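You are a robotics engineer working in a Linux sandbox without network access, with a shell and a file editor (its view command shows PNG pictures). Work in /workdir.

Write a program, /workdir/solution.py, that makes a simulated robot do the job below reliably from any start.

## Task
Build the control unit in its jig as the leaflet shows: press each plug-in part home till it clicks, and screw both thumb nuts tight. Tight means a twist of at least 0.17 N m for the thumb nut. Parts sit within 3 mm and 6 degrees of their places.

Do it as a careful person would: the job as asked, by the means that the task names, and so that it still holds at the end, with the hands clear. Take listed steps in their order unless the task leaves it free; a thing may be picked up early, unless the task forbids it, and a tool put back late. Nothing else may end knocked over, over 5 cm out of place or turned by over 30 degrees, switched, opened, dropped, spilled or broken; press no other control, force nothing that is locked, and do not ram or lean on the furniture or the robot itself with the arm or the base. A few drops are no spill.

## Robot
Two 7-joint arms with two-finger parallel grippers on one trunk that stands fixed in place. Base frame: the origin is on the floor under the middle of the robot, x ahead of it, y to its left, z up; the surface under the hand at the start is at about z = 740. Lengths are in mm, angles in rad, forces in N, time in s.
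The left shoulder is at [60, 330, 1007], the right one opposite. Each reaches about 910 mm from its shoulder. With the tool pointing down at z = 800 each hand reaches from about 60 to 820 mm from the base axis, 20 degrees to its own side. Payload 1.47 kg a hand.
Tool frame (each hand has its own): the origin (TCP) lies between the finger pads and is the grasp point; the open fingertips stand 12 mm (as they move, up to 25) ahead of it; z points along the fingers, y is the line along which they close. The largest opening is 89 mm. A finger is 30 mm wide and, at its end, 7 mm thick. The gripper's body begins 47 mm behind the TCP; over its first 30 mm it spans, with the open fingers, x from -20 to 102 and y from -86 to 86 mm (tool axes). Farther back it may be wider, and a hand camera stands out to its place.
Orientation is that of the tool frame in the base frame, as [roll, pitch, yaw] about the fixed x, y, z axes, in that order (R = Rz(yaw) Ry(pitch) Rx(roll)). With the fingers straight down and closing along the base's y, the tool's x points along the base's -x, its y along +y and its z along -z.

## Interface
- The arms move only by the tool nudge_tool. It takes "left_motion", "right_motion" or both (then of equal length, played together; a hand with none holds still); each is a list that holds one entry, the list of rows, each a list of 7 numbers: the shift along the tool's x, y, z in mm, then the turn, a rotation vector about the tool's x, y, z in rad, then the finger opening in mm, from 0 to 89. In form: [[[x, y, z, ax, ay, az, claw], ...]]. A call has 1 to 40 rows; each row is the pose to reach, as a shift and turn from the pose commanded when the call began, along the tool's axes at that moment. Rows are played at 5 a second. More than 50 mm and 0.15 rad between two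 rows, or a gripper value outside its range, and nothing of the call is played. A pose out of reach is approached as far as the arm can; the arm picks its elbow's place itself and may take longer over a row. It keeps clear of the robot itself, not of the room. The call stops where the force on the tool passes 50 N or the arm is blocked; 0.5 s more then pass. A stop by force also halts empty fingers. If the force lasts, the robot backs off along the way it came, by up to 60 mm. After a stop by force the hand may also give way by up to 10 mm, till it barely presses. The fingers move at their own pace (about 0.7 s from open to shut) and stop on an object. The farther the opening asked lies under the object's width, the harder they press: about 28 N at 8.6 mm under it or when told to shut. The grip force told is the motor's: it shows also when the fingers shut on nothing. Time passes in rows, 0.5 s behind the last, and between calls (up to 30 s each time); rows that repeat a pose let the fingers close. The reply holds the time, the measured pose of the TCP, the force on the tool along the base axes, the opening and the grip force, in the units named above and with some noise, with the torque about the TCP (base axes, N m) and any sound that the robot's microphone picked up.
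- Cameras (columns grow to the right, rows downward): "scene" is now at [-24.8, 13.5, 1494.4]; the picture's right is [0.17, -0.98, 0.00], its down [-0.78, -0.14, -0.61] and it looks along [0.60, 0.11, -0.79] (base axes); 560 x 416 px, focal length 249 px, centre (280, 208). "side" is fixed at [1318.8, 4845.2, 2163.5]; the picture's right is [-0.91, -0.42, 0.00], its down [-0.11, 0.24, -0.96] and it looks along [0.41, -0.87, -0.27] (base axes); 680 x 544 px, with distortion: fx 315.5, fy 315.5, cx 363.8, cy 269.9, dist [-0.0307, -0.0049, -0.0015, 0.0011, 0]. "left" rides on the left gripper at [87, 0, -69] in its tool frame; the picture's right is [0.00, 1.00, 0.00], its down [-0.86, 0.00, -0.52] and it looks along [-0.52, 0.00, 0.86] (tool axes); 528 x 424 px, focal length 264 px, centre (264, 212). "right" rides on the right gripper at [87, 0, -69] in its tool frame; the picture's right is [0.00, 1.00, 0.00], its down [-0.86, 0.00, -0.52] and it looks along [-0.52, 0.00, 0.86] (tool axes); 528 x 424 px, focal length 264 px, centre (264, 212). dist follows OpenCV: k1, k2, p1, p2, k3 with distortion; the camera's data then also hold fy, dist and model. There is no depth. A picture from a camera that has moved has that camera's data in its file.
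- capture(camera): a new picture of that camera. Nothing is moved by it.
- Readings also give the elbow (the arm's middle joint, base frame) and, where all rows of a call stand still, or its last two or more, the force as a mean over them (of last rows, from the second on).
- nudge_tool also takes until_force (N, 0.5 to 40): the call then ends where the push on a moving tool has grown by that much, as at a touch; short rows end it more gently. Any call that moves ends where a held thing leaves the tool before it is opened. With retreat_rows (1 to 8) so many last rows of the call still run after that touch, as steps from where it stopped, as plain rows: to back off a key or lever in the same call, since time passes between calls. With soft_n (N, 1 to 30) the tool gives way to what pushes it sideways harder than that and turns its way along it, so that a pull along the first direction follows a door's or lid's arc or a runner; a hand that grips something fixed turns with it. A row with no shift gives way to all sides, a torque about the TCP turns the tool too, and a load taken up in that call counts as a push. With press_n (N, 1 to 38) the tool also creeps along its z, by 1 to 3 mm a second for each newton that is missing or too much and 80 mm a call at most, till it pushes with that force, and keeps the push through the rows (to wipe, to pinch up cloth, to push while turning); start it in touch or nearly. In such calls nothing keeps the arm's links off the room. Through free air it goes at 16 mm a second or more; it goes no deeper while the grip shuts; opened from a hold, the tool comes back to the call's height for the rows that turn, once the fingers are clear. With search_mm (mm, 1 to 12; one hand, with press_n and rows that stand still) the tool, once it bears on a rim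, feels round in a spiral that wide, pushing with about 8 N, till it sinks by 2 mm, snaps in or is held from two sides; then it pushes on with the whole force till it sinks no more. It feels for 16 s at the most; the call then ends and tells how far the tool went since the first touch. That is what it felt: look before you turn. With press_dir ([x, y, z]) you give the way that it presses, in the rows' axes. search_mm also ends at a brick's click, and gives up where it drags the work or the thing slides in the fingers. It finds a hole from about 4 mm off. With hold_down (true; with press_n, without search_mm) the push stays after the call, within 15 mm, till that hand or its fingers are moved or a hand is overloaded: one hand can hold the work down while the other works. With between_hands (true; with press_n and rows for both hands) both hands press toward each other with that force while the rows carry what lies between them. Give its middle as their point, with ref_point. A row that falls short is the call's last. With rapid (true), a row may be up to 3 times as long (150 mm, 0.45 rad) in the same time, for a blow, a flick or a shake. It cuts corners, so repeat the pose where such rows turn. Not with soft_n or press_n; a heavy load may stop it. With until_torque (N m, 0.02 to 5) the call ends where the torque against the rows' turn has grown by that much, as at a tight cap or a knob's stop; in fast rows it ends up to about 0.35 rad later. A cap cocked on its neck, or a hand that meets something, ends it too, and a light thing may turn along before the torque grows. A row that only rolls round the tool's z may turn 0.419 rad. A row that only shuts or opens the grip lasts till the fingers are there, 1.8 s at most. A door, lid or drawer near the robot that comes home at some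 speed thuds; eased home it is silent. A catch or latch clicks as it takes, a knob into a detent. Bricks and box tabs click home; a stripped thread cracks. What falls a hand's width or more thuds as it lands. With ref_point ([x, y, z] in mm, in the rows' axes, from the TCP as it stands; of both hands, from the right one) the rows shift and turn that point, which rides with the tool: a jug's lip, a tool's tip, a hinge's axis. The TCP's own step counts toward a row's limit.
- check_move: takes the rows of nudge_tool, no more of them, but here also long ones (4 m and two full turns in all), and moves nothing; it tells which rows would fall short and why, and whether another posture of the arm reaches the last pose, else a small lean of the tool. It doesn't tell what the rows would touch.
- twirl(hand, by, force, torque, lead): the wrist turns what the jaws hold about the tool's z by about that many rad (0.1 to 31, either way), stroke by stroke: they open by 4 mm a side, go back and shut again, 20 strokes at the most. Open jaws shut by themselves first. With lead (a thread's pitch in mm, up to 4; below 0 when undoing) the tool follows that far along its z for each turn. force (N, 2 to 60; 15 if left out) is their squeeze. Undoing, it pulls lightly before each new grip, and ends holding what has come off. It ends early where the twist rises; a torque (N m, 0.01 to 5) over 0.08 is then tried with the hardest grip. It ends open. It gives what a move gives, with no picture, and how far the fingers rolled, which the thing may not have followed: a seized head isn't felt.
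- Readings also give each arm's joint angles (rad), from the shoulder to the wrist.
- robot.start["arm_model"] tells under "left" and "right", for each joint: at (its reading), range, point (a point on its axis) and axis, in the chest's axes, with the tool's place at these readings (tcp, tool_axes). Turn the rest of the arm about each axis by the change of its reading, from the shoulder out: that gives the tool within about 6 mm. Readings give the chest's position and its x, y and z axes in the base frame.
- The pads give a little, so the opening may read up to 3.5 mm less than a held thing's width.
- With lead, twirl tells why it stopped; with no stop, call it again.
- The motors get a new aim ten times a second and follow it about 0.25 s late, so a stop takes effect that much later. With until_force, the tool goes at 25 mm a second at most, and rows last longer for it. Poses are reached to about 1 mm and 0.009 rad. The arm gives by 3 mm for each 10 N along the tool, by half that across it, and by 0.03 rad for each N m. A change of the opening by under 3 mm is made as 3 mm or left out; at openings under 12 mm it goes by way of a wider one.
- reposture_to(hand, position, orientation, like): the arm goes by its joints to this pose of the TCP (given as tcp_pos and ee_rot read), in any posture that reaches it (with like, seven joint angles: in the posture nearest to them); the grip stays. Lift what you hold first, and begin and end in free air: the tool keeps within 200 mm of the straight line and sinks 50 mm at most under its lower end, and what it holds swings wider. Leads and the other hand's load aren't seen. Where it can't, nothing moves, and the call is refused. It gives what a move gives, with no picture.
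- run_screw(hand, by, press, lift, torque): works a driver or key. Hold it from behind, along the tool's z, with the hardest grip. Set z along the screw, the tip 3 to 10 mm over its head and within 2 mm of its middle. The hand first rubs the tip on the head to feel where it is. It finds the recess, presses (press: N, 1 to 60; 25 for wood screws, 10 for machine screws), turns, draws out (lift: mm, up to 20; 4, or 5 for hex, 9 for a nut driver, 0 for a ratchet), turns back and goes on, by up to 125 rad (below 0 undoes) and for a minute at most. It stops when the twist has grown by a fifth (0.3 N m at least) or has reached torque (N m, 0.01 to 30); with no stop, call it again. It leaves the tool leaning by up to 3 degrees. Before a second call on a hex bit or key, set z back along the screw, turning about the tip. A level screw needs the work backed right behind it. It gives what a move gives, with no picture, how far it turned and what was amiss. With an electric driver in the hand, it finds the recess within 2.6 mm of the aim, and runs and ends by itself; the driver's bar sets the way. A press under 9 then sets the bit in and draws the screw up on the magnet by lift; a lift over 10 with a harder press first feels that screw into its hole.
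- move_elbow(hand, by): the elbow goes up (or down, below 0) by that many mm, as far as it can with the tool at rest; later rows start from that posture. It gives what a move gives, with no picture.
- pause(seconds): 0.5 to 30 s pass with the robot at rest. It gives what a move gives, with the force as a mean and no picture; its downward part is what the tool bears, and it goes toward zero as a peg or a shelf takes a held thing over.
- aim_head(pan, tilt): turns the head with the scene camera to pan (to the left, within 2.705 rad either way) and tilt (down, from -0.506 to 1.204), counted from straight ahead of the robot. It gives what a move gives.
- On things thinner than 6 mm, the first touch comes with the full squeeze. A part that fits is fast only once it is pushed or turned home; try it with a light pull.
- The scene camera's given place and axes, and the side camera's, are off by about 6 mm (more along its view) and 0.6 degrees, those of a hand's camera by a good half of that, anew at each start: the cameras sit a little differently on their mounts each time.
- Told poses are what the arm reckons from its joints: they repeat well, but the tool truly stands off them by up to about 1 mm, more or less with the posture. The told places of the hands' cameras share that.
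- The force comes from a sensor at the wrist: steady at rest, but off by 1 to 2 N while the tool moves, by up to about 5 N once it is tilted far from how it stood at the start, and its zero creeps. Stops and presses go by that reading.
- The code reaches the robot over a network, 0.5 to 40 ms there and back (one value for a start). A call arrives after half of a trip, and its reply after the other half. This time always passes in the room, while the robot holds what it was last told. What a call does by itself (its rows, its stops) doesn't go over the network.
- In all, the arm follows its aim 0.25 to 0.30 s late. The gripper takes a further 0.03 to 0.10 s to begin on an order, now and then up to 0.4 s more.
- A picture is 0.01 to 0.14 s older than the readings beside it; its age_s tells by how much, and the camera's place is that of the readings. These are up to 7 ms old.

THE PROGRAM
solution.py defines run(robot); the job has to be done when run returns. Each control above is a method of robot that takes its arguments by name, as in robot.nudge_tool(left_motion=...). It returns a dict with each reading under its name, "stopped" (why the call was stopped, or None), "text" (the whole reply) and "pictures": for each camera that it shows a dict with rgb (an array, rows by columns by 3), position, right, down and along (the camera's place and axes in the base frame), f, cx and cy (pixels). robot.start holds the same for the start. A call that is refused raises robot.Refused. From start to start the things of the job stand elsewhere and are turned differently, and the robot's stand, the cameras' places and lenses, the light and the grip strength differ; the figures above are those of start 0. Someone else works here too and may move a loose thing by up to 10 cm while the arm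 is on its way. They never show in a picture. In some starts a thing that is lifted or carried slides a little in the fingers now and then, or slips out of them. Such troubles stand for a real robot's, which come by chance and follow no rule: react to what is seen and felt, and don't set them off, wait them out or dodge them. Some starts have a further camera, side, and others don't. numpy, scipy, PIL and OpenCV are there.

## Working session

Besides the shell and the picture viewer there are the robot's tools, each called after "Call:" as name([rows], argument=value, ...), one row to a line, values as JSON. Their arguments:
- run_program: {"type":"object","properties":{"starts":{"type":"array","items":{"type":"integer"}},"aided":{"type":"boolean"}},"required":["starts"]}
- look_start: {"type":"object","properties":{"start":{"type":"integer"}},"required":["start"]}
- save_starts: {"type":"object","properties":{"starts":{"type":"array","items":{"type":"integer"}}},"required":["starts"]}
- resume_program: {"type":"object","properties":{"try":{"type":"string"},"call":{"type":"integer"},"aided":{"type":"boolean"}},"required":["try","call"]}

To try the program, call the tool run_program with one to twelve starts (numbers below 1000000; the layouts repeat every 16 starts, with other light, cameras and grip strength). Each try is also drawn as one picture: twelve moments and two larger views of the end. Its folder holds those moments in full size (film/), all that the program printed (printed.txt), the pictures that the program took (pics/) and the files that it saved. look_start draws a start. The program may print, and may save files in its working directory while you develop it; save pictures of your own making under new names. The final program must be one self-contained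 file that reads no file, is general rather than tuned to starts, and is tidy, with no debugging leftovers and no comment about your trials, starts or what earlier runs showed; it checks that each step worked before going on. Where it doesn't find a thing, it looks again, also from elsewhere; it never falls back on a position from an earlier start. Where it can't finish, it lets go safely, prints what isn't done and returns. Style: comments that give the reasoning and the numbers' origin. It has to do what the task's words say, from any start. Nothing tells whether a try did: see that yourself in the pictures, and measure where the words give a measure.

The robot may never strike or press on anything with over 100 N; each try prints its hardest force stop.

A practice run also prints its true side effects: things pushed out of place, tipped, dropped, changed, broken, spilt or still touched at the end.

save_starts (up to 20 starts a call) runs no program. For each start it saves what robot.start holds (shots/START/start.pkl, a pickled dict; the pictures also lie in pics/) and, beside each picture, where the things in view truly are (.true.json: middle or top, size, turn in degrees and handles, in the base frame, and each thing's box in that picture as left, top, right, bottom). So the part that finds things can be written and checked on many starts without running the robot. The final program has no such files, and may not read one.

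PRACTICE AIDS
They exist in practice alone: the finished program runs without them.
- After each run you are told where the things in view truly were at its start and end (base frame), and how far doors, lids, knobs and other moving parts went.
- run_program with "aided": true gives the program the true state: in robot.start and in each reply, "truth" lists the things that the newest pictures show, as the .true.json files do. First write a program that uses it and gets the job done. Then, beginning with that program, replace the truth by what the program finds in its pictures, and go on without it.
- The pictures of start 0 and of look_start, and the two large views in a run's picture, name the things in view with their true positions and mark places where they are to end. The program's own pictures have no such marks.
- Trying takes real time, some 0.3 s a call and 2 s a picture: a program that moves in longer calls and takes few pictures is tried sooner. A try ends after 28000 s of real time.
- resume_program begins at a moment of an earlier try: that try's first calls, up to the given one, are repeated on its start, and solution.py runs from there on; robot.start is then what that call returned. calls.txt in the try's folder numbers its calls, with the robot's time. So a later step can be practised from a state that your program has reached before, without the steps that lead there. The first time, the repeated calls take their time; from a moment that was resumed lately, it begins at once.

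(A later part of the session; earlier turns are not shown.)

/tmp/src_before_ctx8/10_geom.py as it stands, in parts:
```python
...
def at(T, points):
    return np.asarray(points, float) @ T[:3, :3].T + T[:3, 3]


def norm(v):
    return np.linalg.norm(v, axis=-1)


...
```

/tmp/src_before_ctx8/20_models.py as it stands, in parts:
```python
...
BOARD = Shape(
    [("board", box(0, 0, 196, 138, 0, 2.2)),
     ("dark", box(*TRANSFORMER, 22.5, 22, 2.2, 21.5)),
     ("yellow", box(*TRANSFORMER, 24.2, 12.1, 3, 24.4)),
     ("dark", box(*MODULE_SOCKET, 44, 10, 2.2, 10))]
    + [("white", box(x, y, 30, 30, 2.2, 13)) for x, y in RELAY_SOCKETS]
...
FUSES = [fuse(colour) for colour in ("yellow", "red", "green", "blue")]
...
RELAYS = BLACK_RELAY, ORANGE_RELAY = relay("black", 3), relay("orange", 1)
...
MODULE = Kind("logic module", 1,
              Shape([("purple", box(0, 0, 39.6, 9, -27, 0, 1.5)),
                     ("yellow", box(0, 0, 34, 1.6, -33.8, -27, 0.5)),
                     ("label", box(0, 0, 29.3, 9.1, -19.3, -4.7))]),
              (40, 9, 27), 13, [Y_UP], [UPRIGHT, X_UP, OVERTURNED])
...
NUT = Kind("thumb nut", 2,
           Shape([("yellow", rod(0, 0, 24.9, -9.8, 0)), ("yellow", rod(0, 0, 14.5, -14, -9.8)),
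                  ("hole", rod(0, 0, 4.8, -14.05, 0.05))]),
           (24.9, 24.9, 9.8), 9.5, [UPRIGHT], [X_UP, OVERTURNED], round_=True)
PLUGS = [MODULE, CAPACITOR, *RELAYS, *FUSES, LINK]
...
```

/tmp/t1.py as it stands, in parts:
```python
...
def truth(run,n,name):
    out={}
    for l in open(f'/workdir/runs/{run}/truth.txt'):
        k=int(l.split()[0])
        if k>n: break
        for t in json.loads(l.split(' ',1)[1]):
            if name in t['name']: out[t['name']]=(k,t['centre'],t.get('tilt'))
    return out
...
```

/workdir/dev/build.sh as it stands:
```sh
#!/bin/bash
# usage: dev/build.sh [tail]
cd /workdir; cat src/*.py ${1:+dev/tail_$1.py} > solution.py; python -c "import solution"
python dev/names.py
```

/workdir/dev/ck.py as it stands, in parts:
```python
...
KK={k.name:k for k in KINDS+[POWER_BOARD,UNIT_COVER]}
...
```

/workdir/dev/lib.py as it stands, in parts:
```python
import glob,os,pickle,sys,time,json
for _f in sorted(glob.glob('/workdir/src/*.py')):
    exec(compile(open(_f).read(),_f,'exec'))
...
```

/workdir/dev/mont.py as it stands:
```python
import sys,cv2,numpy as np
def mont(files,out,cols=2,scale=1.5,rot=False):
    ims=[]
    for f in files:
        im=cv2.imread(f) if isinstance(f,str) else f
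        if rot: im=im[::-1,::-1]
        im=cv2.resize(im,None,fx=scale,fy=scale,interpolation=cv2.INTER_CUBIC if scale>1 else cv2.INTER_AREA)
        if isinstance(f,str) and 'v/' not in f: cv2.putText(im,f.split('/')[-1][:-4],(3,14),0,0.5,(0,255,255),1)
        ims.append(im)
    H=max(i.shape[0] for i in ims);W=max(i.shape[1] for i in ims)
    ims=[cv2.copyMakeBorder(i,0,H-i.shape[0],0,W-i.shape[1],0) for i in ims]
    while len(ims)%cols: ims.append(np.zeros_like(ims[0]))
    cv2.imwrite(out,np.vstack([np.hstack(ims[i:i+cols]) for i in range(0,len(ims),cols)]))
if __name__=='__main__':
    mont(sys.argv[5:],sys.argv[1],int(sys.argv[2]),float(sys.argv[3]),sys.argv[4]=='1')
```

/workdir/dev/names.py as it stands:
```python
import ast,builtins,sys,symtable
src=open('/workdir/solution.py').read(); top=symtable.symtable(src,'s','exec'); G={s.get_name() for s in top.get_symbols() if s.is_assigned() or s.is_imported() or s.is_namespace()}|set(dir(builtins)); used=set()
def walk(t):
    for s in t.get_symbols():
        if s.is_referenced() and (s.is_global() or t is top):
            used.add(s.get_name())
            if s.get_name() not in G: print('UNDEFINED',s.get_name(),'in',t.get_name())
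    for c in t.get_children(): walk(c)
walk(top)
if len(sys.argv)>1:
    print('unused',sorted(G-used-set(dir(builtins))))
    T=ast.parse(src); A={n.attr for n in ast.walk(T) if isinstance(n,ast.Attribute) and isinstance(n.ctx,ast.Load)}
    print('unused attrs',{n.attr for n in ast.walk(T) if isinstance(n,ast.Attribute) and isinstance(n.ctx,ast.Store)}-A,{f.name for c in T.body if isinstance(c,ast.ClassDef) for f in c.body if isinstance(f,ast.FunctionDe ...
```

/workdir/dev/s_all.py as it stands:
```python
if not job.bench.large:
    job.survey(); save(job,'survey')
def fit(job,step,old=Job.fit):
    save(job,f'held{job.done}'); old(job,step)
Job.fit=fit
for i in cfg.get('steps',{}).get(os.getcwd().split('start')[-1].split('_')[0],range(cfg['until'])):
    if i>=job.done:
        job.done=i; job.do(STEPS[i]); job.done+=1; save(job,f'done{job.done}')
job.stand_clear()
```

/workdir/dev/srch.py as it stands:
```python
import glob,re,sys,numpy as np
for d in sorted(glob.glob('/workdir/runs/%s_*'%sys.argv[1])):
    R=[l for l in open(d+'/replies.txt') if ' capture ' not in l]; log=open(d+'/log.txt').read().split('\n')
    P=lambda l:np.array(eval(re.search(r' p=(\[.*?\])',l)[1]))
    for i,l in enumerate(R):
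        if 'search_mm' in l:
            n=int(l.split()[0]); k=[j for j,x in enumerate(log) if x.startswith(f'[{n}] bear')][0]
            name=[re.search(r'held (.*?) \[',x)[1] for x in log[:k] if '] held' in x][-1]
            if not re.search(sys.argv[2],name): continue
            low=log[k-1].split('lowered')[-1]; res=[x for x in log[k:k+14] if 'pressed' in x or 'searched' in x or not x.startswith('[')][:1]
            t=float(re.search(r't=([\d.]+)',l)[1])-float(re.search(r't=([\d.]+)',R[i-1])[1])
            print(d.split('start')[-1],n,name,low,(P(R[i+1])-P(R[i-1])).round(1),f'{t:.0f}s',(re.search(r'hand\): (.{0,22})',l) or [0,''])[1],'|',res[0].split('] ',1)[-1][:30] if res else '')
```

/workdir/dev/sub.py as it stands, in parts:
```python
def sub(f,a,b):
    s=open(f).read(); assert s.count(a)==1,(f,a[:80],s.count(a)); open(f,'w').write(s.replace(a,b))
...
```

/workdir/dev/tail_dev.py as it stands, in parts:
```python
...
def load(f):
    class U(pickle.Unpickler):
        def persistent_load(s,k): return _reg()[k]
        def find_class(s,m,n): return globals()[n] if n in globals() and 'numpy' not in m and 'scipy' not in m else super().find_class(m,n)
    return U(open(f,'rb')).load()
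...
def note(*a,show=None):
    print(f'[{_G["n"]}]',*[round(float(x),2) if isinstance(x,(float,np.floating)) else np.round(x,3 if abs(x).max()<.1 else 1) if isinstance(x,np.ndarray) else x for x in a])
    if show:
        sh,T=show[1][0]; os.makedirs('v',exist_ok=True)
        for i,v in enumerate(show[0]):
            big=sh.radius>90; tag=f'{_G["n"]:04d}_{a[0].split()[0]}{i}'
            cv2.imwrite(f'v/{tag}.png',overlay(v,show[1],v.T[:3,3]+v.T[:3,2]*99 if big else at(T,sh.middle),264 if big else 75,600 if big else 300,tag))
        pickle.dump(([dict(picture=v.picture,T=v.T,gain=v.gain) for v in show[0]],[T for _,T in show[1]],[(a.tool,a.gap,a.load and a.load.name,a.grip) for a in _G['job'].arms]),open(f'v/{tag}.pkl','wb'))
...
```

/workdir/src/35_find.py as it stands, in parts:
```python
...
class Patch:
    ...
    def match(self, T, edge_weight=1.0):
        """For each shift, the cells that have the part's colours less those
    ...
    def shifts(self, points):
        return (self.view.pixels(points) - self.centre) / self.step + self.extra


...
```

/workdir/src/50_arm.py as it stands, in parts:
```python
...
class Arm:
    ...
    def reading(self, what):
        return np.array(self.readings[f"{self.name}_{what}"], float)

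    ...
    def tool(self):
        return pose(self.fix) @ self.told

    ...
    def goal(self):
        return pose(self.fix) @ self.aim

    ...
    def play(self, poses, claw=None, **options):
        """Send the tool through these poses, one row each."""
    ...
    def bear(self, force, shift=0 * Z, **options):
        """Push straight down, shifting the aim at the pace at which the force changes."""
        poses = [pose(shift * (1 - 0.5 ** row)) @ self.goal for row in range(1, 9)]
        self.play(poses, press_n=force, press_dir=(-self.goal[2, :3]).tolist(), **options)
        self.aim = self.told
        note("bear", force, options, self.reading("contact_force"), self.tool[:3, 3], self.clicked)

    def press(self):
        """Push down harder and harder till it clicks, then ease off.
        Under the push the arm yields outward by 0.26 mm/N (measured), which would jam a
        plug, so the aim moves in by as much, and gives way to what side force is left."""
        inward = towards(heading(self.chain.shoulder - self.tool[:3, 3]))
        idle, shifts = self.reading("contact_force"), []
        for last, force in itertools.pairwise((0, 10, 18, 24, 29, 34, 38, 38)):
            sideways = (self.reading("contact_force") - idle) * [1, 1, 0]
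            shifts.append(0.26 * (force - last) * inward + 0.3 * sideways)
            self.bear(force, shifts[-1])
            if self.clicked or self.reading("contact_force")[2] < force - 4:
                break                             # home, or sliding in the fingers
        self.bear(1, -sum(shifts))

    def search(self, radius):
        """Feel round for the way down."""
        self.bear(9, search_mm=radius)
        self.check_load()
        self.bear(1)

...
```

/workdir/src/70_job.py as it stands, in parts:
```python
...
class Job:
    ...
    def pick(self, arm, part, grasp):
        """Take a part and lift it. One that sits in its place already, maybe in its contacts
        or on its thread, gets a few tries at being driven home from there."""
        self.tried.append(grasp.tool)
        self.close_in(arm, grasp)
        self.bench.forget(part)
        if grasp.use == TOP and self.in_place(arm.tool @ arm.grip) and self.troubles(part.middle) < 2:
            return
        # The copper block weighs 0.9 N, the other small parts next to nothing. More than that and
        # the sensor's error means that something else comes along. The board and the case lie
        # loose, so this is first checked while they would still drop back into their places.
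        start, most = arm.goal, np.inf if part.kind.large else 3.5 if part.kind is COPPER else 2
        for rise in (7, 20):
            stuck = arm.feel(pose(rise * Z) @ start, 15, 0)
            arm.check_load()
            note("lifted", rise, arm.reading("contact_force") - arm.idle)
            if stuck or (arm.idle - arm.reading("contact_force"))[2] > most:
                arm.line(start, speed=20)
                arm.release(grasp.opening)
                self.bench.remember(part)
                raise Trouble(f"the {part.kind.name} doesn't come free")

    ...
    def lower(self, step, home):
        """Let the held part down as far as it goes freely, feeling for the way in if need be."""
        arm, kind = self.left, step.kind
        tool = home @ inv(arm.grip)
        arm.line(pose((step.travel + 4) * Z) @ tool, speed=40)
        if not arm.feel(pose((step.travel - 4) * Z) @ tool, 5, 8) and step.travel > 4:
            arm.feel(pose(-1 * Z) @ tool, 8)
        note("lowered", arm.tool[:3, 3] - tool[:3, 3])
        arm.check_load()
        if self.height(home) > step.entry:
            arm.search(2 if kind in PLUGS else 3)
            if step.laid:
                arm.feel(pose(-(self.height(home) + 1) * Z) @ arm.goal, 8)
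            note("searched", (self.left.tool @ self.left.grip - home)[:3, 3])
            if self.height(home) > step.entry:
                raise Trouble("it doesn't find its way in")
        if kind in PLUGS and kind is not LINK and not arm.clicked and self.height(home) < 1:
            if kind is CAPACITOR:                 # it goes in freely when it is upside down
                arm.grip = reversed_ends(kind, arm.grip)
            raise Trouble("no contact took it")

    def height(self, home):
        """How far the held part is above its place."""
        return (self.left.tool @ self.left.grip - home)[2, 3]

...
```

View /workdir/v/m.png

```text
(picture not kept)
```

```bash
cd /workdir && cat > dev/ins.py <<'EOF'
import re,glob,sys,collections
T=collections.defaultdict(list)
for d in sorted(glob.glob(f'/workdir/runs/{sys.argv[1]}_start*')):
    k=None
    for l in open(d+'/log.txt'):
        m=re.match(r'\[\d+\] held (.*?) \[',l)
        if m: k=m[1].split()[-1]; T[k].append([d.split('start')[-1],'',0,''])
        if not k: continue
        m=re.match(r'\[\d+\] bear (\d+) (\{.*\})',l)
        if m:
            if 'search' in m[2]: T[k][-1][1]='S'
            else: T[k][-1][2]=max(T[k][-1][2],int(m[1]))
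        if re.match(r'\[\d+\] pressed \S+ False',l): T[k][-1][3]+='F'
        if re.search("isn't home|way in|no contact",l): T[k][-1][3]+='!'
for k,v in T.items(): print(k,len(v),'search',[x[0] for x in v if x[1]],'38N',sum(x[2]==38 for x in v),'bad',[x[0]+x[3] for x in v if x[3]])
EOF
python dev/ins.py 020 | tr -d "'"; cat > dev/tq <<'EOF'
#!/bin/bash
/workdir/dev/tr $1 "${2:-*}" 70 | sed -E 's/the (left|right) arm stopped: stopped.*(held thing|blocked|its limit).*/\1 \2/' | cut -c1-100 | awk '{k=$0; sub(/^[^ ]* /,"",k); if(k==p){printf "+"} else {printf "\n%s ",$0}; p=k}'; echo
EOF
chmod +x dev/tq; echo '{"script":"s_all.py","until":20,"steps":{"81":[0,1,2,3,5,9,13,15,16,17,18],"91":[0,1,2,3,6,10,14,15,16,17,19]}}' > dev/cfg.json; dev/build.sh dev
```

```text
block 10 search [80, 85, 89] 38N 0 bad []
board 10 search [80, 83, 89] 38N 0 bad []
module 10 search [] 38N 0 bad []
capacitor 20 search [] 38N 1 bad [83F]
relay 40 search [108, 108, 90] 38N 0 bad []
fuse 40 search [108, 108, 84, 85, 85, 87, 90, 90] 38N 0 bad []
link 21 search [108, 108, 82, 84, 84, 85, 89] 38N 3 bad [83F, 84F!, 87F]
spacer 18 search [87, 90] 38N 0 bad []
cover 9 search [85] 38N 0 bad []
nut 20 search [80, 82, 84, 85, 87, 90, 90, 90, 90, 90, 90, 90, 90] 38N 0 bad [82!!!!, 83!!!!, 84!, 85!!!!, 87!!!!, 89!!!, 90!!!!, 90!, 90!, 90!, 90!, 90!, 90!, 90!]
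```

Call:
run_program(starts=[81,91], aided=true)

```text
start 81: the program ran to its end; ended at 1051 s after 581 calls; force stops 1, the hardest at 50 N; side effects: none; picture: runs/021_start81/film.png
truly, at the start (base frame, mm): copper block middle [737.0, -53.0, 747.0], turned 150.0 degrees; power board middle [571.0, 632.0, 752.0], turned -175.0 degrees; unit cover middle [811.0, 587.0, 769.0], turned 57.0 degrees; white spacer middle [484.0, 256.0, 761.0], turned -18.0 degrees; white spacer middle [740.0, 195.0, 761.0], turned 68.0 degrees; black relay middle [436.0, 206.0, 754.0], turned -57.0 degrees; orange relay middle [484.0, 70.0, 760.0], turned 159.0 degrees; black relay middle [643.0, -195.0, 754.0], turned -68.0 degrees; black relay middle [656.0, -112.0, 760.0], turned -120.0 degrees; yellow fuse middle [819.0, -31.0, 742.0], turned 63.0 degrees; red fuse middle [475.0, 152.0, 742.0], turned -110.0 degrees; green fuse middle [469.0, 113.0, 742.0], turned -5.0 degrees; blue fuse middle [448.0, -88.0, 742.0], turned 50.0 degrees; bus link middle [475.0, 325.0, 746.0], turned -73.0 degrees; bus link middle [770.0, 327.0, 746.0], turned -24.0 degrees; logic module middle [467.0, 0.0, 749.0], turned -41.0 degrees
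truly, at the end (base frame, mm): power board middle [610.0, 250.0, 772.0], turned -90.0 degrees; unit cover middle [609.0, 249.0, 795.0], turned -90.0 degrees; black relay middle [436.0, 206.0, 754.0], turned -57.0 degrees; orange relay middle [484.0, 70.0, 760.0], turned 159.0 degrees; black relay middle [642.0, -195.0, 754.0], turned -67.0 degrees; blue fuse middle [448.0, -88.0, 742.0], turned 50.0 degrees; bus link middle [475.0, 325.0, 746.0], turned -73.0 degrees; blue capacitor middle [523.0, -171.0, 755.0], turned -50.0 degrees; thumb nut middle [766.0, 130.0, 747.0], turned 82.0 degrees; thumb nut middle [615.0, 334.0, 813.0], turned -148.0 degrees
done 19

start 91: the program ran to its end; ended at 1430 s after 838 calls; force stops 0; side effects: none; picture: runs/021_start91/film.png
truly, at the start (base frame, mm): copper block middle [735.0, -71.0, 744.0], turned 80.0 degrees; power board middle [417.0, 456.0, 752.0], turned -91.0 degrees; unit cover middle [629.0, 563.0, 769.0], turned 73.0 degrees; white spacer middle [451.0, -120.0, 767.0], turned -41.0 degrees; white spacer middle [704.0, -265.0, 761.0], turned 81.0 degrees; black relay middle [536.0, 46.0, 756.0], turned 117.0 degrees; orange relay middle [686.0, 92.0, 754.0], turned -147.0 degrees; black relay middle [633.0, 275.0, 754.0], turned -24.0 degrees; black relay middle [401.0, -13.0, 760.0], turned 168.0 degrees; yellow fuse middle [353.0, 135.0, 742.0], turned -1.0 degrees; red fuse middle [345.0, 306.0, 742.0], turned -168.0 degrees; green fuse middle [345.0, 79.0, 742.0], turned -158.0 degrees; blue fuse middle [622.0, -305.0, 742.0], turned 25.0 degrees; bus link middle [619.0, 62.0, 746.0], turned -10.0 degrees; bus link middle [536.0, -238.0, 750.0], turned -90.0 degrees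; logic module middle [757.0, -183.0, 744.0], turned -76.0 degrees
truly, at the end (base frame, mm): power board middle [510.0, 199.0, 772.0], turned -90.0 degrees; unit cover middle [509.0, 199.0, 795.0], turned -90.0 degrees; black relay middle [536.0, 46.0, 756.0], turned 117.0 degrees; black relay middle [633.0, 275.0, 754.0], turned -24.0 degrees; black relay middle [401.0, -13.0, 760.0], turned 167.0 degrees; green fuse middle [345.0, 79.0, 742.0], turned -158.0 degrees; bus link middle [536.0, -241.0, 749.0], turned -90.0 degrees; thumb nut middle [515.0, 116.0, 813.0], turned 104.0 degrees; blue capacitor middle [539.0, -40.0, 755.0], turned -98.0 degrees; thumb nut middle [384.0, -122.0, 753.0], turned 167.0 degrees; unit case middle [504.0, 200.0, 781.0], turned -90.0 degrees
done 20
```

```bash
cd /workdir; dev/tq 021; python dev/ins.py 021 | tr -d "'"; grep -h carried runs/021_start*/log.txt | sed -E 's/ +/ /g; s/carried //' | paste - - | cut -c1-140; grep -h "lifted" runs/021_start*/log.txt | sed -E 's/.*lifted ([0-9]+) \[.* (\S+) *\]/\1:\2/' | tr '\n' ' '; grep -hE "nut height|twirled" runs/021_start*/log.txt | cut -c1-70; grep -h "its limit" runs/021_start81/replies.txt | cut -c1-260
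```

```text
== 021_start81 
[335] yellow fuse: right held thing 
== 021_start91 
[98] copper block: left held thing 
[110] copper block: the copper block doesn't come free ++
[157] copper block: the left hand didn't get the copper block 
[175] copper block: the copper block doesn't come free 
[194] copper block: the copper block slipped out of the left hand 
[350] logic module: it isn't home 
[630] bus link: left held thing 
block 2 search [] 38N 0 bad []
board 2 search [] 38N 0 bad []
module 3 search [] 38N 1 bad [91F!]
capacitor 2 search [] 38N 0 bad [81F]
relay 2 search [] 38N 0 bad []
fuse 2 search [] 38N 0 bad []
link 2 search [] 38N 0 bad []
spacer 4 search [] 38N 0 bad []
cover 2 search [] 38N 0 bad []
nut 2 search [81] 38N 0 bad []
[78] 80.0 34 0.72 [ 1. 0.4 -1.1 0.1 1.1 -0.4 -0.7]	[99] 80.0 15 1.15 [ 0.2 0. -0.2 -0. 0.1 0. -0.1]
[123] 142.37 24 0.59 [ 0.039 0.001 -0.038 0.001 0.01 -0.003 -0.009]	[150] 86.38 15 0.61 [-0.2 0. 0.2 0. -0.1 -0.1 0. ]
[166] 99.76 12 0.77 [ 0.1 0. -0.1 0. 0.1 -0. -0. ]	[196] 80.0 28 0.27 [-0.2 0. 0.2 -0. -0. 0. 0. ]
[215] 84.7 12 0.62 [-0.2 0. 0.2 0. -0.1 -0.1 0. ]	[230] 119.74 15 0.65 [ 0.3 0. -0.3 0. 0.1 -0. -0.1]
[271] 94.05 16 0.68 [-0.4 0.1 0.5 0. -0.3 -0.2 0.2]	[286] 125.0 14 0.65 [ 0.3 0. -0.4 -0. 0.2 0. -0.1]
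[317] 80.0 21 0.72 [-0.5 0. 0.5 -0. 0.2 -0. -0.2]	[351] 80.0 10 0.67 [ 0.1 0. -0.1 -0. 0. 0. -0. ]
[368] 90.55 12 0.54 [-0.031 0.001 0.036 -0.001 -0.016 -0.016 0.002]	[384] 90.71 17 0.67 [ 0.2 0. -0.2 0. 0. -0. -0. ]
[411] 80.0 20 0.87 [ 0.019 0.003 -0.021 -0.002 0.019 -0.001 -0.01 ]	[432] 90.49 12 0.58 [ 0.003 0.003 -0.005 -0.008 -0.006 0.006 0.003]
[448] 95.71 12 0.53 [ 0.3 0. -0.4 0. 0.2 0. -0.1]	[477] 147.32 19 0.55 [ 0.3 0. -0.4 0. 0.2 0. -0.1]
[502] 146.81 19 0.56 [ 0.073 0.004 -0.075 -0.002 0.022 0. -0.016]	[528] 171.01 36 0.32 [-0.8 0.4 1.2 0. -1. -0.2 0.6]
[553] 126.54 10 0.83 [ 0.06 -0. -0.065 0.001 0.027 0. -0.014]	[80] 95.0 22 1.31 [-0.1 0. -0. -0. -0.4 -0. 0.3]
[213] 125.0 21 1.65 [-0.058 0.003 0.066 0.005 0.034 -0.008 -0.025]	[234] 125.0 14 0.54 [-0.2 -0. 0.2 0. 0. -0. -0. ]
[263] 142.05 16 0.94 [-0.4 -0. 0.4 -0. 0. 0. -0. ]	[290] 80.0 16 0.94 [ 0.1 0. -0.1 -0. 0. 0. -0. ]
[307] 86.47 13 0.42 [-0.2 0. 0.2 -0. -0. -0. 0. ]	[323] 99.52 14 0.31 [ 0.1 0. -0.1 -0. 0. 0. -0. ]
[369] 125.0 16 0.28 [ 0.4 0. -0.4 0. 0. -0. -0. ]	[389] 125.0 46 1.36 [-0.5 0.1 0.7 -0. -0.5 0.1 0.3]
[413] 101.15 13 0.56 [-0.054 0.006 0.055 -0.007 -0.01 -0.008 0.011]	[428] 99.44 14 0.81 [ 0.1 0. -0.1 0. 0. -0. -0. ]
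[459] 84.45 16 0.82 [-0.4 0. 0.4 0. -0.1 -0.1 0.1]	[474] 120.41 15 0.62 [ 0.076 0.002 -0.075 0.001 -0.001 -0.005 0.002]
[504] 95.0 24 0.94 [-0.4 0.1 0.6 -0. -0.4 0.1 0.2]	[525] 95.0 15 0.08 [ 0.2 0. -0.2 -0. 0. 0.1 -0. ]
[540] 125.0 14 0.72 [ 0.3 0. -0.3 -0. 0.1 -0. -0.1]	[572] 80.0 31 0.85 [ 0.5 0. -0.5 -0. 0.1 0.1 -0. ]
[588] 90.58 14 0.63 [ 0.2 0. -0.2 -0. 0. 0. -0. ]	[621] 90.67 14 0.44 [-0.1 0. 0.1 -0. -0. -0. 0. ]
[657] 95.0 20 0.75 [ 0.4 0. -0.4 -0. 0.1 0. -0.1]	[674] 90.29 12 0.78 [ 0.2 0. -0.2 -0. 0. 0. -0. ]
[689] 95.58 14 0.17 [ 0.3 0. -0.3 0. 0.1 -0. -0.1]	[720] 80.0 14 0.51 [ 0.05 0.002 -0.049 -0.006 0.005 0.001 -0.001]
[741] 147.77 20 0.55 [ 0.2 0. -0.2 0. -0. -0. 0. ]	[766] 146.99 13 0.52 [ 0.048 0.001 -0.047 0.001 0.003 -0.001 0. ]
[791] 157.92 24 0.91 [ 0.1 -0. -0.1 -0. 0. 0. -0. ]	
7:-0.7 20:-1. 7:-0.8 20:-1. 7:-1.9 20:-2. 7:-0.1 20:0. 7:-0.4 20:-0.1 7:-0.3 20:-0.4 7:-0.3 20:-0.3 7:0. 20:-0.3 7:-0.2 20:0.2 7:-0.3 20:-0.5 7:0.2 20:0.3 7:0. 20:-0.2 7:0.1 20:0.1 7:0. 20:0.3 7:0. 20:-0.1 7:-1.7 20:-2.1 7:-0.3 20:-0.3 7:-0.6 20:-1.2 7:-0.8 20:-0.7 7:-4.7 7:-5.2 7:-4.1 7:-0.7 7:-0.6 7:-0.8 20:-0.8 7:-0.8 20:-1. 7:-1.8 20:-1.6 7:-0.4 20:-0.3 7:-0.6 20:-0.5 7:-0.6 20:-0.3 7:-0.3 20:-0.3 7:-0.3 20:-0.3 7:-0.2 20:-0.4 7:-0.4 20:-0.3 7:-0.7 20:-0.6 7:-0.1 20:-0.1 7:-0.4 20:-0.1 7:-0.4 20:-0.6 7:-0.2 20:-0.4 7:0. 20:-0.4 7:0.3 20:-0.1 7:-0.6 20:-0.5 7:-1.8 20:-2. 7:-0.3 20:-0.6 [564] twirled [ 0.6 -0.6 -2. ] 19.02 None None
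[566] twirled [ 0.1  1.  -3. ] 15.36 None None
[568] twirled [-0.4 -0.4 -3.2] 3.39 the twist at the wrist rose to the
[570] twirled [-0.  -0.2 -0.8] 3.37 the twist at the wrist rose to the
[572] twirled [0.5 0.1 0.3] 0.26 the twist at the wrist rose to the to
[576] nut height -0.52
[825] twirled [-0.   1.6 -2.1] 18.5 None None
[827] twirled [-0.7  1.  -1.2] 19.02 None None
[829] twirled [-0.2  1.1 -1.5] 0.66 the twist at the wrist rose to the
[833] nut height -1.36
241 t=367.0 nudge_tool left 8 {'press_n': 34, 'press_dir': [-0.008999878500492074, 0.023589509579179803, 0.99968121780135]} p=[611.2, 307.0, 794.9] F=[-1.1, 0.0, 2.2] M=[0.01, 0.1, -0.01] gap=17.3 g=23.4 {'stopped': 'stopped in row 3 (left hand): the force on 
```

```bash
cd /workdir && tail -qn1 runs/021_start*/log.txt; dev/tt 021_start91 60 240 copper holder | cut -c1-130; dev/sq 021_start91 60 440; W=130 dev/rp 021_start91 78 112; sed -n '/^\[32[0-9]\]/,/isn.t home/p' runs/021_start91/log.txt | cut -c1-130; dev/tt 021_start91 320 362 module board| cut -c1-130;  W=130 dev/rp 021_start81 236 246
```

```text
real 1376.9555978775024
real 1698.311828136444
61 ('copper block', [735, -71, 744], 80.0, 0)
88 ('copper block', [522, 368, 744], 94.0, 0)
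101 ('copper block', [459, 200, 756], 87.0, 0)
115 ('copper block', [460, 199, 756], 87.0, 0)
164 ('copper block', [452, 198, 756], 90.0, 0)
182 ('copper block', [452, 199, 756], 90.0, 0)
200 ('copper block', [461, 202, 756], 96.0, 0)
221 ('copper block', [520, 367, 744], -175.0, 0)
236 ('copper block', [461, 200, 781], 90.0, 0)
238 ('copper block', [511, 200, 770], 90.0, 0)
75l c4.3 r0.68 f0.0@-1.39 SET 94l c1.75 r0.73 f0.0@3.23 !left arm stopped: stopped in row 12 (left hand): the held thing left the tool 107l c10.74 r0.47 f0.0@10.45 !copper block doesn't come free 121l c10.9 r0.16 f0.0@11.38 !copper block doesn't come free 137l c11.4 r0.87 f0.0@11.64 !copper block doesn't come free 156l c15.29 r0.47 f0.0@13.48 !left hand didn't get the copper block 172l c6.03 r0.79 f0.0@11.64 !copper block doesn't come free 190l c5.65 r0.74 f0.0@10.54 !copper block slipped out of the left hand 208l c10.22 r0.88 f2.29@13.42 SET 229l c1.95 r0.75 f0.0@3.63 after copper block 0.75 [ 0.6 -0.1 -0. ] 258l c1.29 r0.85 f0.0@6.48 after power board 0.6 [ 0.4 0.6 -0. ] 285r c1.06 r0.82 f0.0@-1.02 SET 302r c3.98 r0.69 f0.0@-0.84 314l c0 r0.87 f0.0@71.52 pressed -4.46 False !it isn't home 364l c1.75 r0.71 f0.0@34.03 SET 383l c1.24 r0.72 f0.0@-1.1 SET 408r c4.05 r0.77 f0.0@4.44 420l c0 r0.84 f0.0@87.15 pressed -0.36 True 
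78 t=121.8 left 2 {uf: 15} p=[734.4,-71.2,772.8] F=[-0.3,0.3,0.7] gap=40.0 g=25.8
79 t=123.2 left 4 {uf: 15} p=[735.0,-71.7,789.1] F=[-0.5,0.3,0.1] gap=40.0 g=25.2
80 t=128.7 left 24 p=[520.6,366.7,833.2] F=[-0.5,0.2,0.7] gap=40.0 g=26.2
81 t=129.8 left 3 p=[520.7,368.3,787.0] F=[-0.2,0.4,1.1] gap=40.0 g=26.0
82 t=132.5 left 10 {uf: 3} p=[521.4,367.9,768.6] F=[-0.1,0.2,1.9] gap=40.0 g=25.8 {row 10: TOUCH}
83 t=133.4 left 1 p=[521.4,367.9,768.6] F=[-0.1,0.1,1.8] gap=54.0 g=0.1
84 t=134.5 left 3 p=[503.8,365.8,798.6] F=[-0.2,0.2,1.7] gap=54.0 g=0.0
85 t=135.9 left 4 p=[502.9,365.9,908.7] F=[-0.2,0.4,1.4] gap=54.0 g=0.0
86 t=137.0 reposture_to left 0 p=[504.1,307.5,909.3] F=[-0.3,0.5,0.9] gap=54.0 g=0.1
87 t=138.1 left 3 p=[503.7,308.3,859.4] F=[-0.2,0.1,0.8] gap=79.9 g=0.0
89 t=139.9 left 6 p=[422.6,416.9,834.5] F=[-0.1,0.1,1.4] gap=79.9 g=0.0
91 t=142.8 left 4 p=[471.6,362.8,813.3] F=[-0.3,0.1,0.2] gap=54.0 g=0.0
93 t=144.5 left 6 p=[521.5,366.7,778.1] F=[-0.4,-0.1,-0.2] gap=54.0 g=0.1
95 t=146.3 left 6 {uf: 6} p=[520.6,367.5,766.8] F=[-0.1,-0.2,0.0] gap=54.0 g=0.1
96 t=147.2 left 1 p=[520.7,367.6,766.9] F=[-0.2,0.1,0.1] gap=40.0 g=25.8
97 t=148.1 left 2 {uf: 15} p=[520.1,367.3,773.1] F=[-0.1,-0.2,-1.0] gap=40.0 g=26.1
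98 t=149.2 left 3 {uf: 15} p=[520.4,367.4,786.4] F=[-0.4,0.1,-0.9] gap=40.0 g=25.6
99 t=152.5 left 12 p=[460.6,199.3,864.5] F=[-0.1,0.3,-0.2] gap=30.0 g=0.0 {row 12: the held thing left the tool; the commanded pos
100 t=154.3 left 6 p=[340.3,191.8,833.8] F=[-0.3,-0.1,0.4] gap=80.5 g=0.0
102 t=156.1 left 6 p=[470.9,244.1,834.4] F=[-0.4,0.0,0.7] gap=80.5 g=0.1
104 t=172.5 left 9 p=[431.3,245.7,848.2] F=[-0.1,0.0,0.1] gap=60.5 g=0.0
106 t=174.2 left 6 p=[450.4,212.8,801.1] F=[-0.1,0.1,0.4] gap=60.5 g=0.0
108 t=177.0 left 11 {uf: 4} p=[447.6,218.1,776.3] F=[0.0,0.2,0.4] gap=60.5 g=0.0
109 t=178.1 left 1 p=[447.3,218.2,778.4] F=[-1.4,1.9,4.7] gap=46.7 g=27.6
110 t=179.1 left 2 {uf: 15} p=[447.6,219.2,782.0] F=[1.2,1.5,-4.3] gap=45.9 g=27.8
111 t=179.8 left 1 p=[447.3,219.3,780.2] F=[-0.1,3.8,0.6] gap=45.9 g=27.8
112 t=180.7 left 1 p=[447.3,217.3,780.1] F=[0.1,0.1,0.5] gap=60.5 g=0.1
[323] carried 99.52 14 0.31 [ 0.1  0.  -0.1 -0.   0.   0.  -0. ]
[327] held logic module [5.8 6.  5.6 5.2 5.2 4.7] [-0.2  0.   1.9] [0.    0.004 0.   ]
[327] refit 0.21 [-0.3 -0.3  0.2] [ 0.    -0.     0.019]
[327] base
[330] lowered [ 1.2 -0.4  2.4]
[331] bear 10 {} [-0.1 -0.1  9.9] [512.8 153.2 815.2] False
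[332] bear 18 {} [-2.7  1.9 19.3] [512.8 153.3 815.1] False
[333] bear 24 {} [-3.1  2.  23.6] [512.7 153.5 815. ] False
[334] bear 29 {} [-2.3  3.4 27.3] [512.2 155.2 811.6] False
[335] bear 34 {} [-4.3  4.4 36.1] [512.1 156.7 808.2] False
[336] bear 38 {} [-3.2  2.1 38.1] [512.1 156.6 808.2] False
[337] bear 38 {} [-3.   2.4 37.8] [512.1 156.6 808.1] False
[338] bear 1 {} [-0.7  0.8  0.8] [511.9 153.6 808.4] False
[338] pressed -4.46 False
[343] bear 10 {} [-1.2  0.2 10.4] [512.9 153.5 828.5] False
[344] bear 18 {} [-1.2  1.  17.7] [512.4 153.6 828.3] False
[345] bear 24 {} [-1.8  1.3 23.6] [512.5 153.7 828.5] False
[346] bear 29 {} [-2.3  1.  29.8] [512.3 153.8 828.3] False
[347] bear 34 {} [-2.   0.8 34.3] [511.5 153.9 828.2] False
[348] bear 38 {} [-1.8 -0.5 38.1] [511.2 154.  828.1] False
[349] bear 38 {} [-2.  -0.4 38. ] [511.2 154.  828.1] False
[350] bear 1 {} [-0.8  0.2  0.5] [512.9 153.1 828.9] False
logic module: it isn't home
325 ('power board', [510, 201, 772], -90.0, 0) ('logic module', [457, 151, 811], 90.0, 0)
327 ('power board', [510, 201, 772], -90.0, 0) ('logic module', [511, 152, 801], 90.0, 0)
356 ('power board', [510, 199, 772], -90.0, 0) ('logic module', [512, 151, 783], 91.0, 12)
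236 t=357.5 left 9 {uf: 5} p=[611.9,306.6,811.4] F=[0.1,-0.1,0.4] gap=17.3 g=23.3 {row 9: TOUCH}
237 t=359.6 left 8 {'press_n': 10} p=[611.6,306.6,810.5] F=[-1.0,0.0,10.0] gap=17.3 g=23.6
238 t=361.8 left 8 {'press_n': 18} p=[611.3,306.4,808.9] F=[0.3,0.3,16.9] gap=17.3 g=23.5
239 t=363.9 left 8 {'press_n': 24} p=[611.1,306.6,804.9] F=[-0.8,-0.4,22.2] gap=17.3 g=22.9
240 t=366.0 left 8 {'press_n': 29} p=[611.0,306.6,798.3] F=[-0.1,-0.2,26.2] gap=17.3 g=24.1
241 t=367.0 left 8 {'press_n': 34} p=[611.2,307.0,794.9] F=[-1.1,0.0,2.2] gap=17.3 g=23.4 {row 3: the force on the tool passed its
242 t=369.2 left 8 {'press_n': 1} p=[613.2,306.8,794.9] F=[-12.6,0.1,1.3] gap=17.3 g=23.4
243 t=370.5 left 1 p=[613.1,306.8,794.9] F=[0.2,0.0,0.5] gap=23.1 g=0.1
244 t=371.7 left 3 p=[620.1,306.5,824.6] F=[0.1,0.3,0.2] gap=23.1 g=0.0
245 t=372.6 left 2 p=[611.1,307.4,831.0] F=[-0.3,0.2,0.1] gap=0.0 g=20.5
246 t=375.4 left 19 {uf: 4} p=[610.9,307.0,820.5] F=[-0.1,0.2,0.5] gap=0.0 g=20.0 {row 12: TOUCH}
```

```bash
cd /workdir && ls runs/021_start91/v/*.png | sed 's/.*\///' | head -40 | tr '\n' ' '; python dev/mont.py v/m.png 6 0.7 0 runs/021_start91/v/0[01]??_take1.png runs/021_start91/v/0[23][0-4]?_take1.png runs/021_start91/v/032?_base0.png
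```

```text
0075_take0.png 0075_take1.png 0094_take0.png 0094_take1.png 0107_take0.png 0107_take1.png 0121_take0.png 0121_take1.png 0137_take0.png 0137_take1.png 0156_take0.png 0156_take1.png 0172_take0.png 0172_take1.png 0190_take0.png 0190_take1.png 0208_take0.png 0208_take1.png 0229_take0.png 0229_take1.png 0238_base0.png 0243_after0.png 0258_take0.png 0258_take1.png 0267_base0.png 0273_after0.png 0285_take0.png 0285_take1.png 0302_take0.png 0302_take1.png 0314_take0.png 0314_take1.png 0327_base0.png 0364_take0.png 0364_take1.png 0383_take0.png 0383_take1.png 0408_take0.png 0408_take1.png 0420_take0.png 
```

View /workdir/v/m.png

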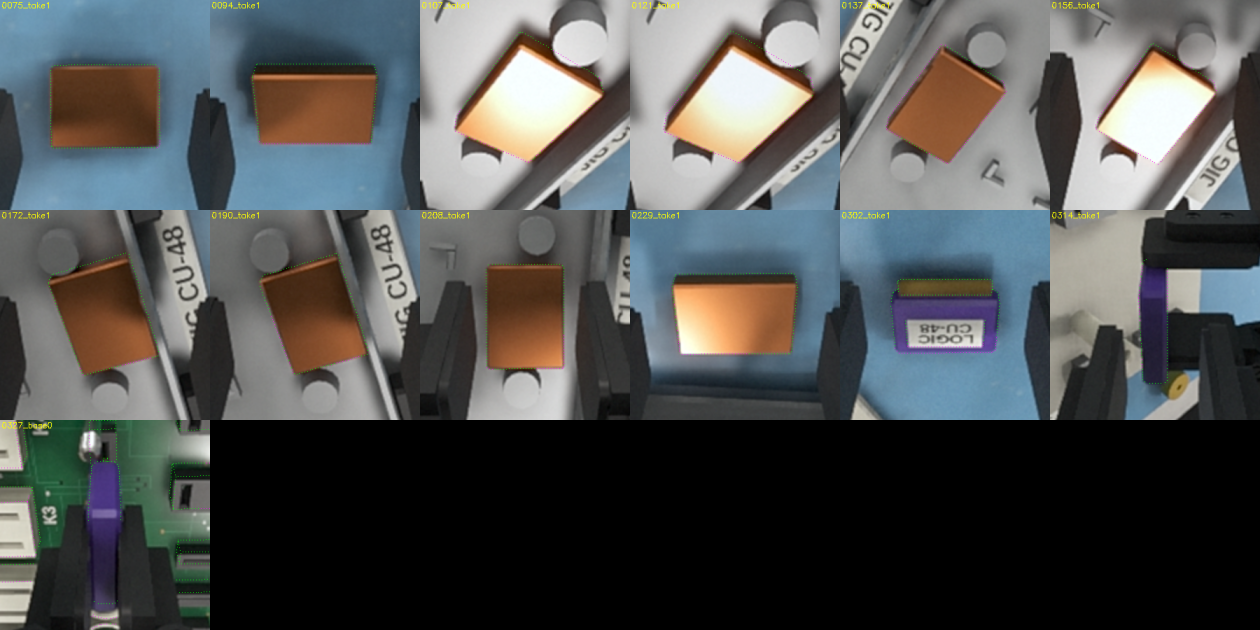

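```bash
cd /workdir && cat > dev/held.py <<'EOF'
# error of believed held pose vs truth, relative to the base (board/jig), at line-up
from ck import *
import collections
T=collections.defaultdict(list)
for r in sys.argv[1:]:
  for d in sorted(glob.glob(f'/workdir/runs/{r}_start*')):
    run=os.path.basename(d); log=open(d+'/log.txt').read(); TR={int(l.split()[0]):l for l in open(d+'/truth.txt')}
    for m in re.finditer(r'\[(\d+)\] held (.*?) \[[^]]*\] \[([^]]*)\]',log):
        n=int(m[1]); k=KK[m[2]]
        if k not in PLUGS or n not in TR: continue
        _,Ts,arms=pickle.load(open(f'{d}/v/{n:04d}_base0.pkl','rb')); tr=json.loads(TR[n].split(' ',1)[1]); mid=at(Ts[0],k.shape.middle)
        c=[t for t in tr if m[2] in t['name'] and norm(np.array(t['centre'])-mid)<12]; b=[t for t in tr if 'board' in t['name']]
        low=re.search(r'lowered \[([^]]*)\]',log[m.end():m.end()+400])
        if c and b and low:
            e=(mid-at(Ts[1],BOARD.middle))-(np.array(c[0]['centre'])-b[0]['centre']); R=arms[0][0][:3,:3]
            T[m[2].split()[-1]].append([*(e@R),float(m[3].split()[2]),float(low[1].split()[2])])
for k,v in T.items():
    v=np.array(v); print(k,len(v),'mean',v.mean(0),'sd',v.std(0))
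    if k in os.environ.get('K',''): print(v.T.round(1))
EOF
K=module python dev/held.py 018 020 021
```

```text
module 23 mean [-0.96 -0.04  0.17  0.04  4.73] sd [0.9  0.49 1.17 0.94 0.79]
[[-1.7 -1.7 -0.7 -0.7 -1.  -0.7 -1.2 -0.9  0.1 -1.1 -1.1  0.1 -0.7 -1.2 -0.9  0.7 -0.7 -0.5 -1.7 -1.4 -0.5 -4.2 -0.7]
 [-0.1 -0.1  0.4  0.2  0.2 -0.5 -0.6  0.6  0.   0.2 -0.2 -0.3 -0.1  0.2 -0.3 -0.5 -0.2 -0.3  0.6  0.   1.3 -1.3 -0.2]
 [ 0.9  0.3 -0.7 -0.7  0.7 -0.6  0.4  0.7 -0.2  0.5 -0.6 -0.7 -0.6  1.  -0.5 -0.5 -0.2 -0.1  1.6 -0.4 -1.1  4.7 -0.1]
 [-0.5 -0.1  3.2 -0.3 -0.  -0.3 -0.6 -1.1  0.  -0.5  0.4 -0.2 -0.6  1.5 -0.6 -0.1 -0.3 -0.4 -0.9  0.3  0.1  1.9 -0.1]
 [ 3.6  3.9  5.8  5.3  4.5  5.4  4.   4.   5.3  3.8  5.3  5.   5.4  4.5  5.3  5.3  5.2  4.4  4.9  5.1  5.5  2.4  4.8]]
capacitor 30 mean [-0.23 -0.12 -0.33 -0.07  5.43] sd [0.48 0.38 0.5  0.58 1.41]
relay 83 mean [-0.11 -0.1  -0.89 -0.05  8.36] sd [0.78 0.53 0.54 0.72 0.76]
fuse 82 mean [-0.46 -0.07 -0.03  0.11  5.53] sd [0.56 0.41 0.61 0.66 0.83]
link 41 mean [ 0.17  0.06 -0.54  0.86  3.19] sd [0.76 0.74 0.67 0.77 2.62]
```

```bash
cd /workdir && python dev/srch.py 020 "fuse|relay|module|link" 2>&1 | cut -c1-170 | head -30; grep -A6 -E "^--- (33[0-9]|4[0-9][0-9]|5[0-9][0-9])$" runs/020_start108/texts.txt | grep -i -E "sank|felt|first touch" | head -4 | cut -c1-300; top -bn1 | head -12
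```

```text
108 490 black relay  [ 0.4 -0.1 11.1] [-0.7  3.1 -6. ] 17s  | searched [-0.3  2.9  5.1]
108 538 black relay  [-0.1  0.3 10.4] [ 0.3  1.5 -4. ] 17s  | searched [0.1 1.7 6.4]
108 587 yellow fuse  [ 0.7 -0.6  6.9] [-0.4  1.  -3. ] 17s  | searched [0.1 0.4 3.9]
108 717 green fuse  [-0.1 -0.9  6.3] [ 0.2  4.5 -3. ] 17s  | searched [0.1 3.5 3.3]
108 827 bus link  [-0.6 -0.   7.5] [-0.7  0.1 -6.3] 2s it sank and bears agai | searched [-1.2  0.1  1.2]
108 875 bus link  [-0.2 -0.4  8. ] [-1.1 -0.1 -7.2] 3s it sank and bears agai | searched [-1.2 -0.4  0.8]
82 880 bus link  [ 0.  -0.3  6.9] [ 0.4 -0.4 -4.8] 17s  | searched [ 0.3 -0.6  2.1]
84 581 yellow fuse  [0.5 0.2 6.1] [-1.1  0.6 -3.3] 17s  | searched [-0.5  0.7  2.8]
84 811 bus link  [-0.6 -0.2  7.7] [-0.3 -0.3 -6.5] 2s it sank and bears agai | searched [-1.  -0.6  1.2]
84 926 bus link  [ 0.8 -0.1  8.9] [-3.4 -0.2 -8. ] 6s it sank and bears agai | searched [-2.6 -0.3  0.9]
85 688 green fuse  [ 0.7 -0.4  6.2] [-1.3  1.  -1.4] 17s  | searched [-0.6  0.5  4.8]
85 773 blue fuse  [0.3 0.1 6.7] [-0.1  3.1 -3.8] 17s  | searched [0.2 3.1 2.9]
85 927 bus link  [-0.6 -0.1  6.8] [-0.3  0.8 -4.9] 17s  | searched [-0.9  0.7  1.9]
87 722 blue fuse  [0.7 0.2 6.3] [ 0.1  1.2 -2.8] 17s  | searched [0.8 1.3 3.5]
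89 1016 bus link  [-0.7  0.1  7.3] [-0.9  0.2 -6.7] 2s it sank and bears agai | searched [-1.5  0.3  0.6]
90 535 black relay  [-0.1  0.3  9.9] [-1.2  1.  -4.8] 17s  | searched [-1.2  1.2  5.1]
90 588 yellow fuse  [0.3 0.4 6.7] [-0.6  0.8 -3.7] 17s  | searched [-0.2  1.1  3. ]
90 734 green fuse  [ 0.4 -0.2  6.2] [-0.1  2.6 -2.1] 17s  | searched [0.3 2.2 4.1]
the left tool went since the first touch: [-0.4, 2.9, -5.8]
the left tool went since the first touch: [-0.1, -0.2, -3.2]
the left tool went since the first touch: [-0.3, 2.5, -3.0]
top - 02:42:40 up 18:42,  0 users,  load average: 0.16, 0.03, 0.01
Tasks: 80 total, 1 running, 79 sleep, 0 d-sleep, 0 stopped, 0 zombie
%Cpu(s):  0.0 us,  2.4 sy,  0.0 ni, 97.6 id,  0.0 wa,  0.0 hi,  0.0 si,  0.0 st 
MiB Mem :   3984.7 total,   3634.4 free,    362.6 used,    223.5 buff/cache     
MiB Swap:      0.0 total,      0.0 free,      0.0 used.   3622.2 avail Mem 

  PID USER      PR  NI    VIRT    RES    SHR S  %CPU  %MEM     TIME+ COMMAND
    1 root      10 -10   66500  14264   9968 S   0.0   0.3   4:54.92 process_a+
    2 root      20   0       0      0      0 S   0.0   0.0   0:00.01 kthreadd
    3 root      20   0       0      0      0 S   0.0   0.0   0:00.00 pool_work+
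    4 root       0 -20       0      0      0 I   0.0   0.0   0:00.00 kworker/R+
    5 root       0 -20       0      0      0 I   0.0   0.0   0:00.00 kworker/R+
```

```bash
cd /workdir && cat > /tmp/e7.py <<'EOF'
import sys; sys.path.insert(0,'/workdir/dev')
from sub import *
V,F,B,A,J=('/workdir/src/'+f for f in('30_vision.py','35_find.py','40_bench.py','50_arm.py','70_job.py'))
sub(J,"""        # the sensor's error means that something else comes along. The board and the case lie
        # loose, so this is first checked while they would still drop back into their places.
""","""        # the sensor's error means that something else comes along. A nut on its thread would
        # lift the loose case over the jig's stops, so that is checked at 7 mm already.
""")
sub(J,"for rise in (7, 20):","for rise in (7, 20) if part.kind is NUT else (20,):")
sub(J,"""        if self.height(home) > step.entry:
            arm.search(2 if kind in PLUGS else 3)
""","""        # A plug that stops well under its contacts isn't held as it seemed, and may be on the rim.
        astray = kind in (MODULE, *RELAYS, *FUSES) and not arm.clicked and self.height(home) < step.entry - 3
        if self.height(home) > step.entry or astray:
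            arm.search(4 if astray else 2 if kind in PLUGS else 3)
""")
sub(A,"""        self.play(poses, press_n=force, press_dir=(-self.goal[2, :3]).tolist(), **options)
        self.aim = self.told
        note("bear", force, options, self.reading("contact_force"), self.tool[:3, 3], self.clicked)
""","""        reply = self.play(poses, press_n=force, press_dir=(-self.goal[2, :3]).tolist(), **options)
        self.aim = self.told
        note("bear", force, options, self.reading("contact_force"), self.tool[:3, 3], self.clicked)
        return reply
""")
sub(A,"""        idle, shifts = self.reading("contact_force"), []
""","""        idle, start, shifts = self.reading("contact_force"), self.tool[2, 3], []
""")
sub(A,"""            self.bear(force, shifts[-1])
            if self.clicked or self.reading("contact_force")[2] < force - 4:
""","""            if self.bear(force, shifts[-1])["stopped"]:
                return                            # the stop has taken the push off
            if self.clicked or self.reading("contact_force")[2] < force - 4 or self.tool[2, 3] < start - 10:
""")
EOF
python /tmp/e7.py; dev/build.sh dev; dev/tt 020_start84 1075 1270 nut | sed -E "s/\('thumb nut', \[565, 2[0-9]+, 81[0-9]\][^)]*\)//" | cut -c1-90; grep -E "set down thumb" runs/020_start84/log.txt;  python dev/mont.py v/m.png 8 0.55 0 runs/020_start84/v/1{09,1?,2[0-6]}?_take0.png
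```

```text
[1080] set down thumb nut [504. 376. 754.]
[1094] set down thumb nut [428.8  10.9 768.4]
[1115] set down thumb nut [428.8  10.9 770.9]
[1138] set down thumb nut [428.8  10.9 769.3]
[1159] set down thumb nut [428.8  10.9 768.7]
[1180] set down thumb nut [428.8  10.9 767.9]
[1202] set down thumb nut [428.8  10.9 767.9]
[1225] set down thumb nut [425.6   9.2 767.6]
[1246] set down thumb nut [504.  376.  770.1]
```

View /workdir/v/m.png

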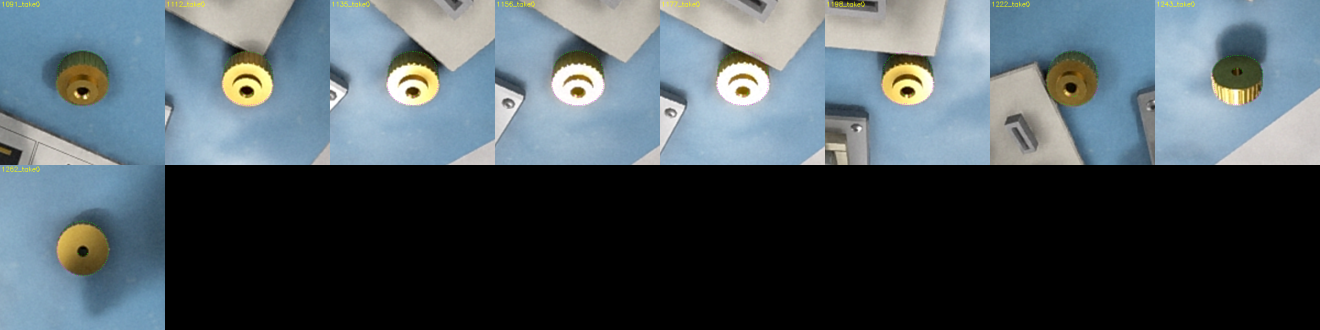

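```bash
cd /workdir && echo '{"script":"s_all.py","until":20}' > dev/cfg.json && dev/build.sh dev
```

```text
(no output)
```

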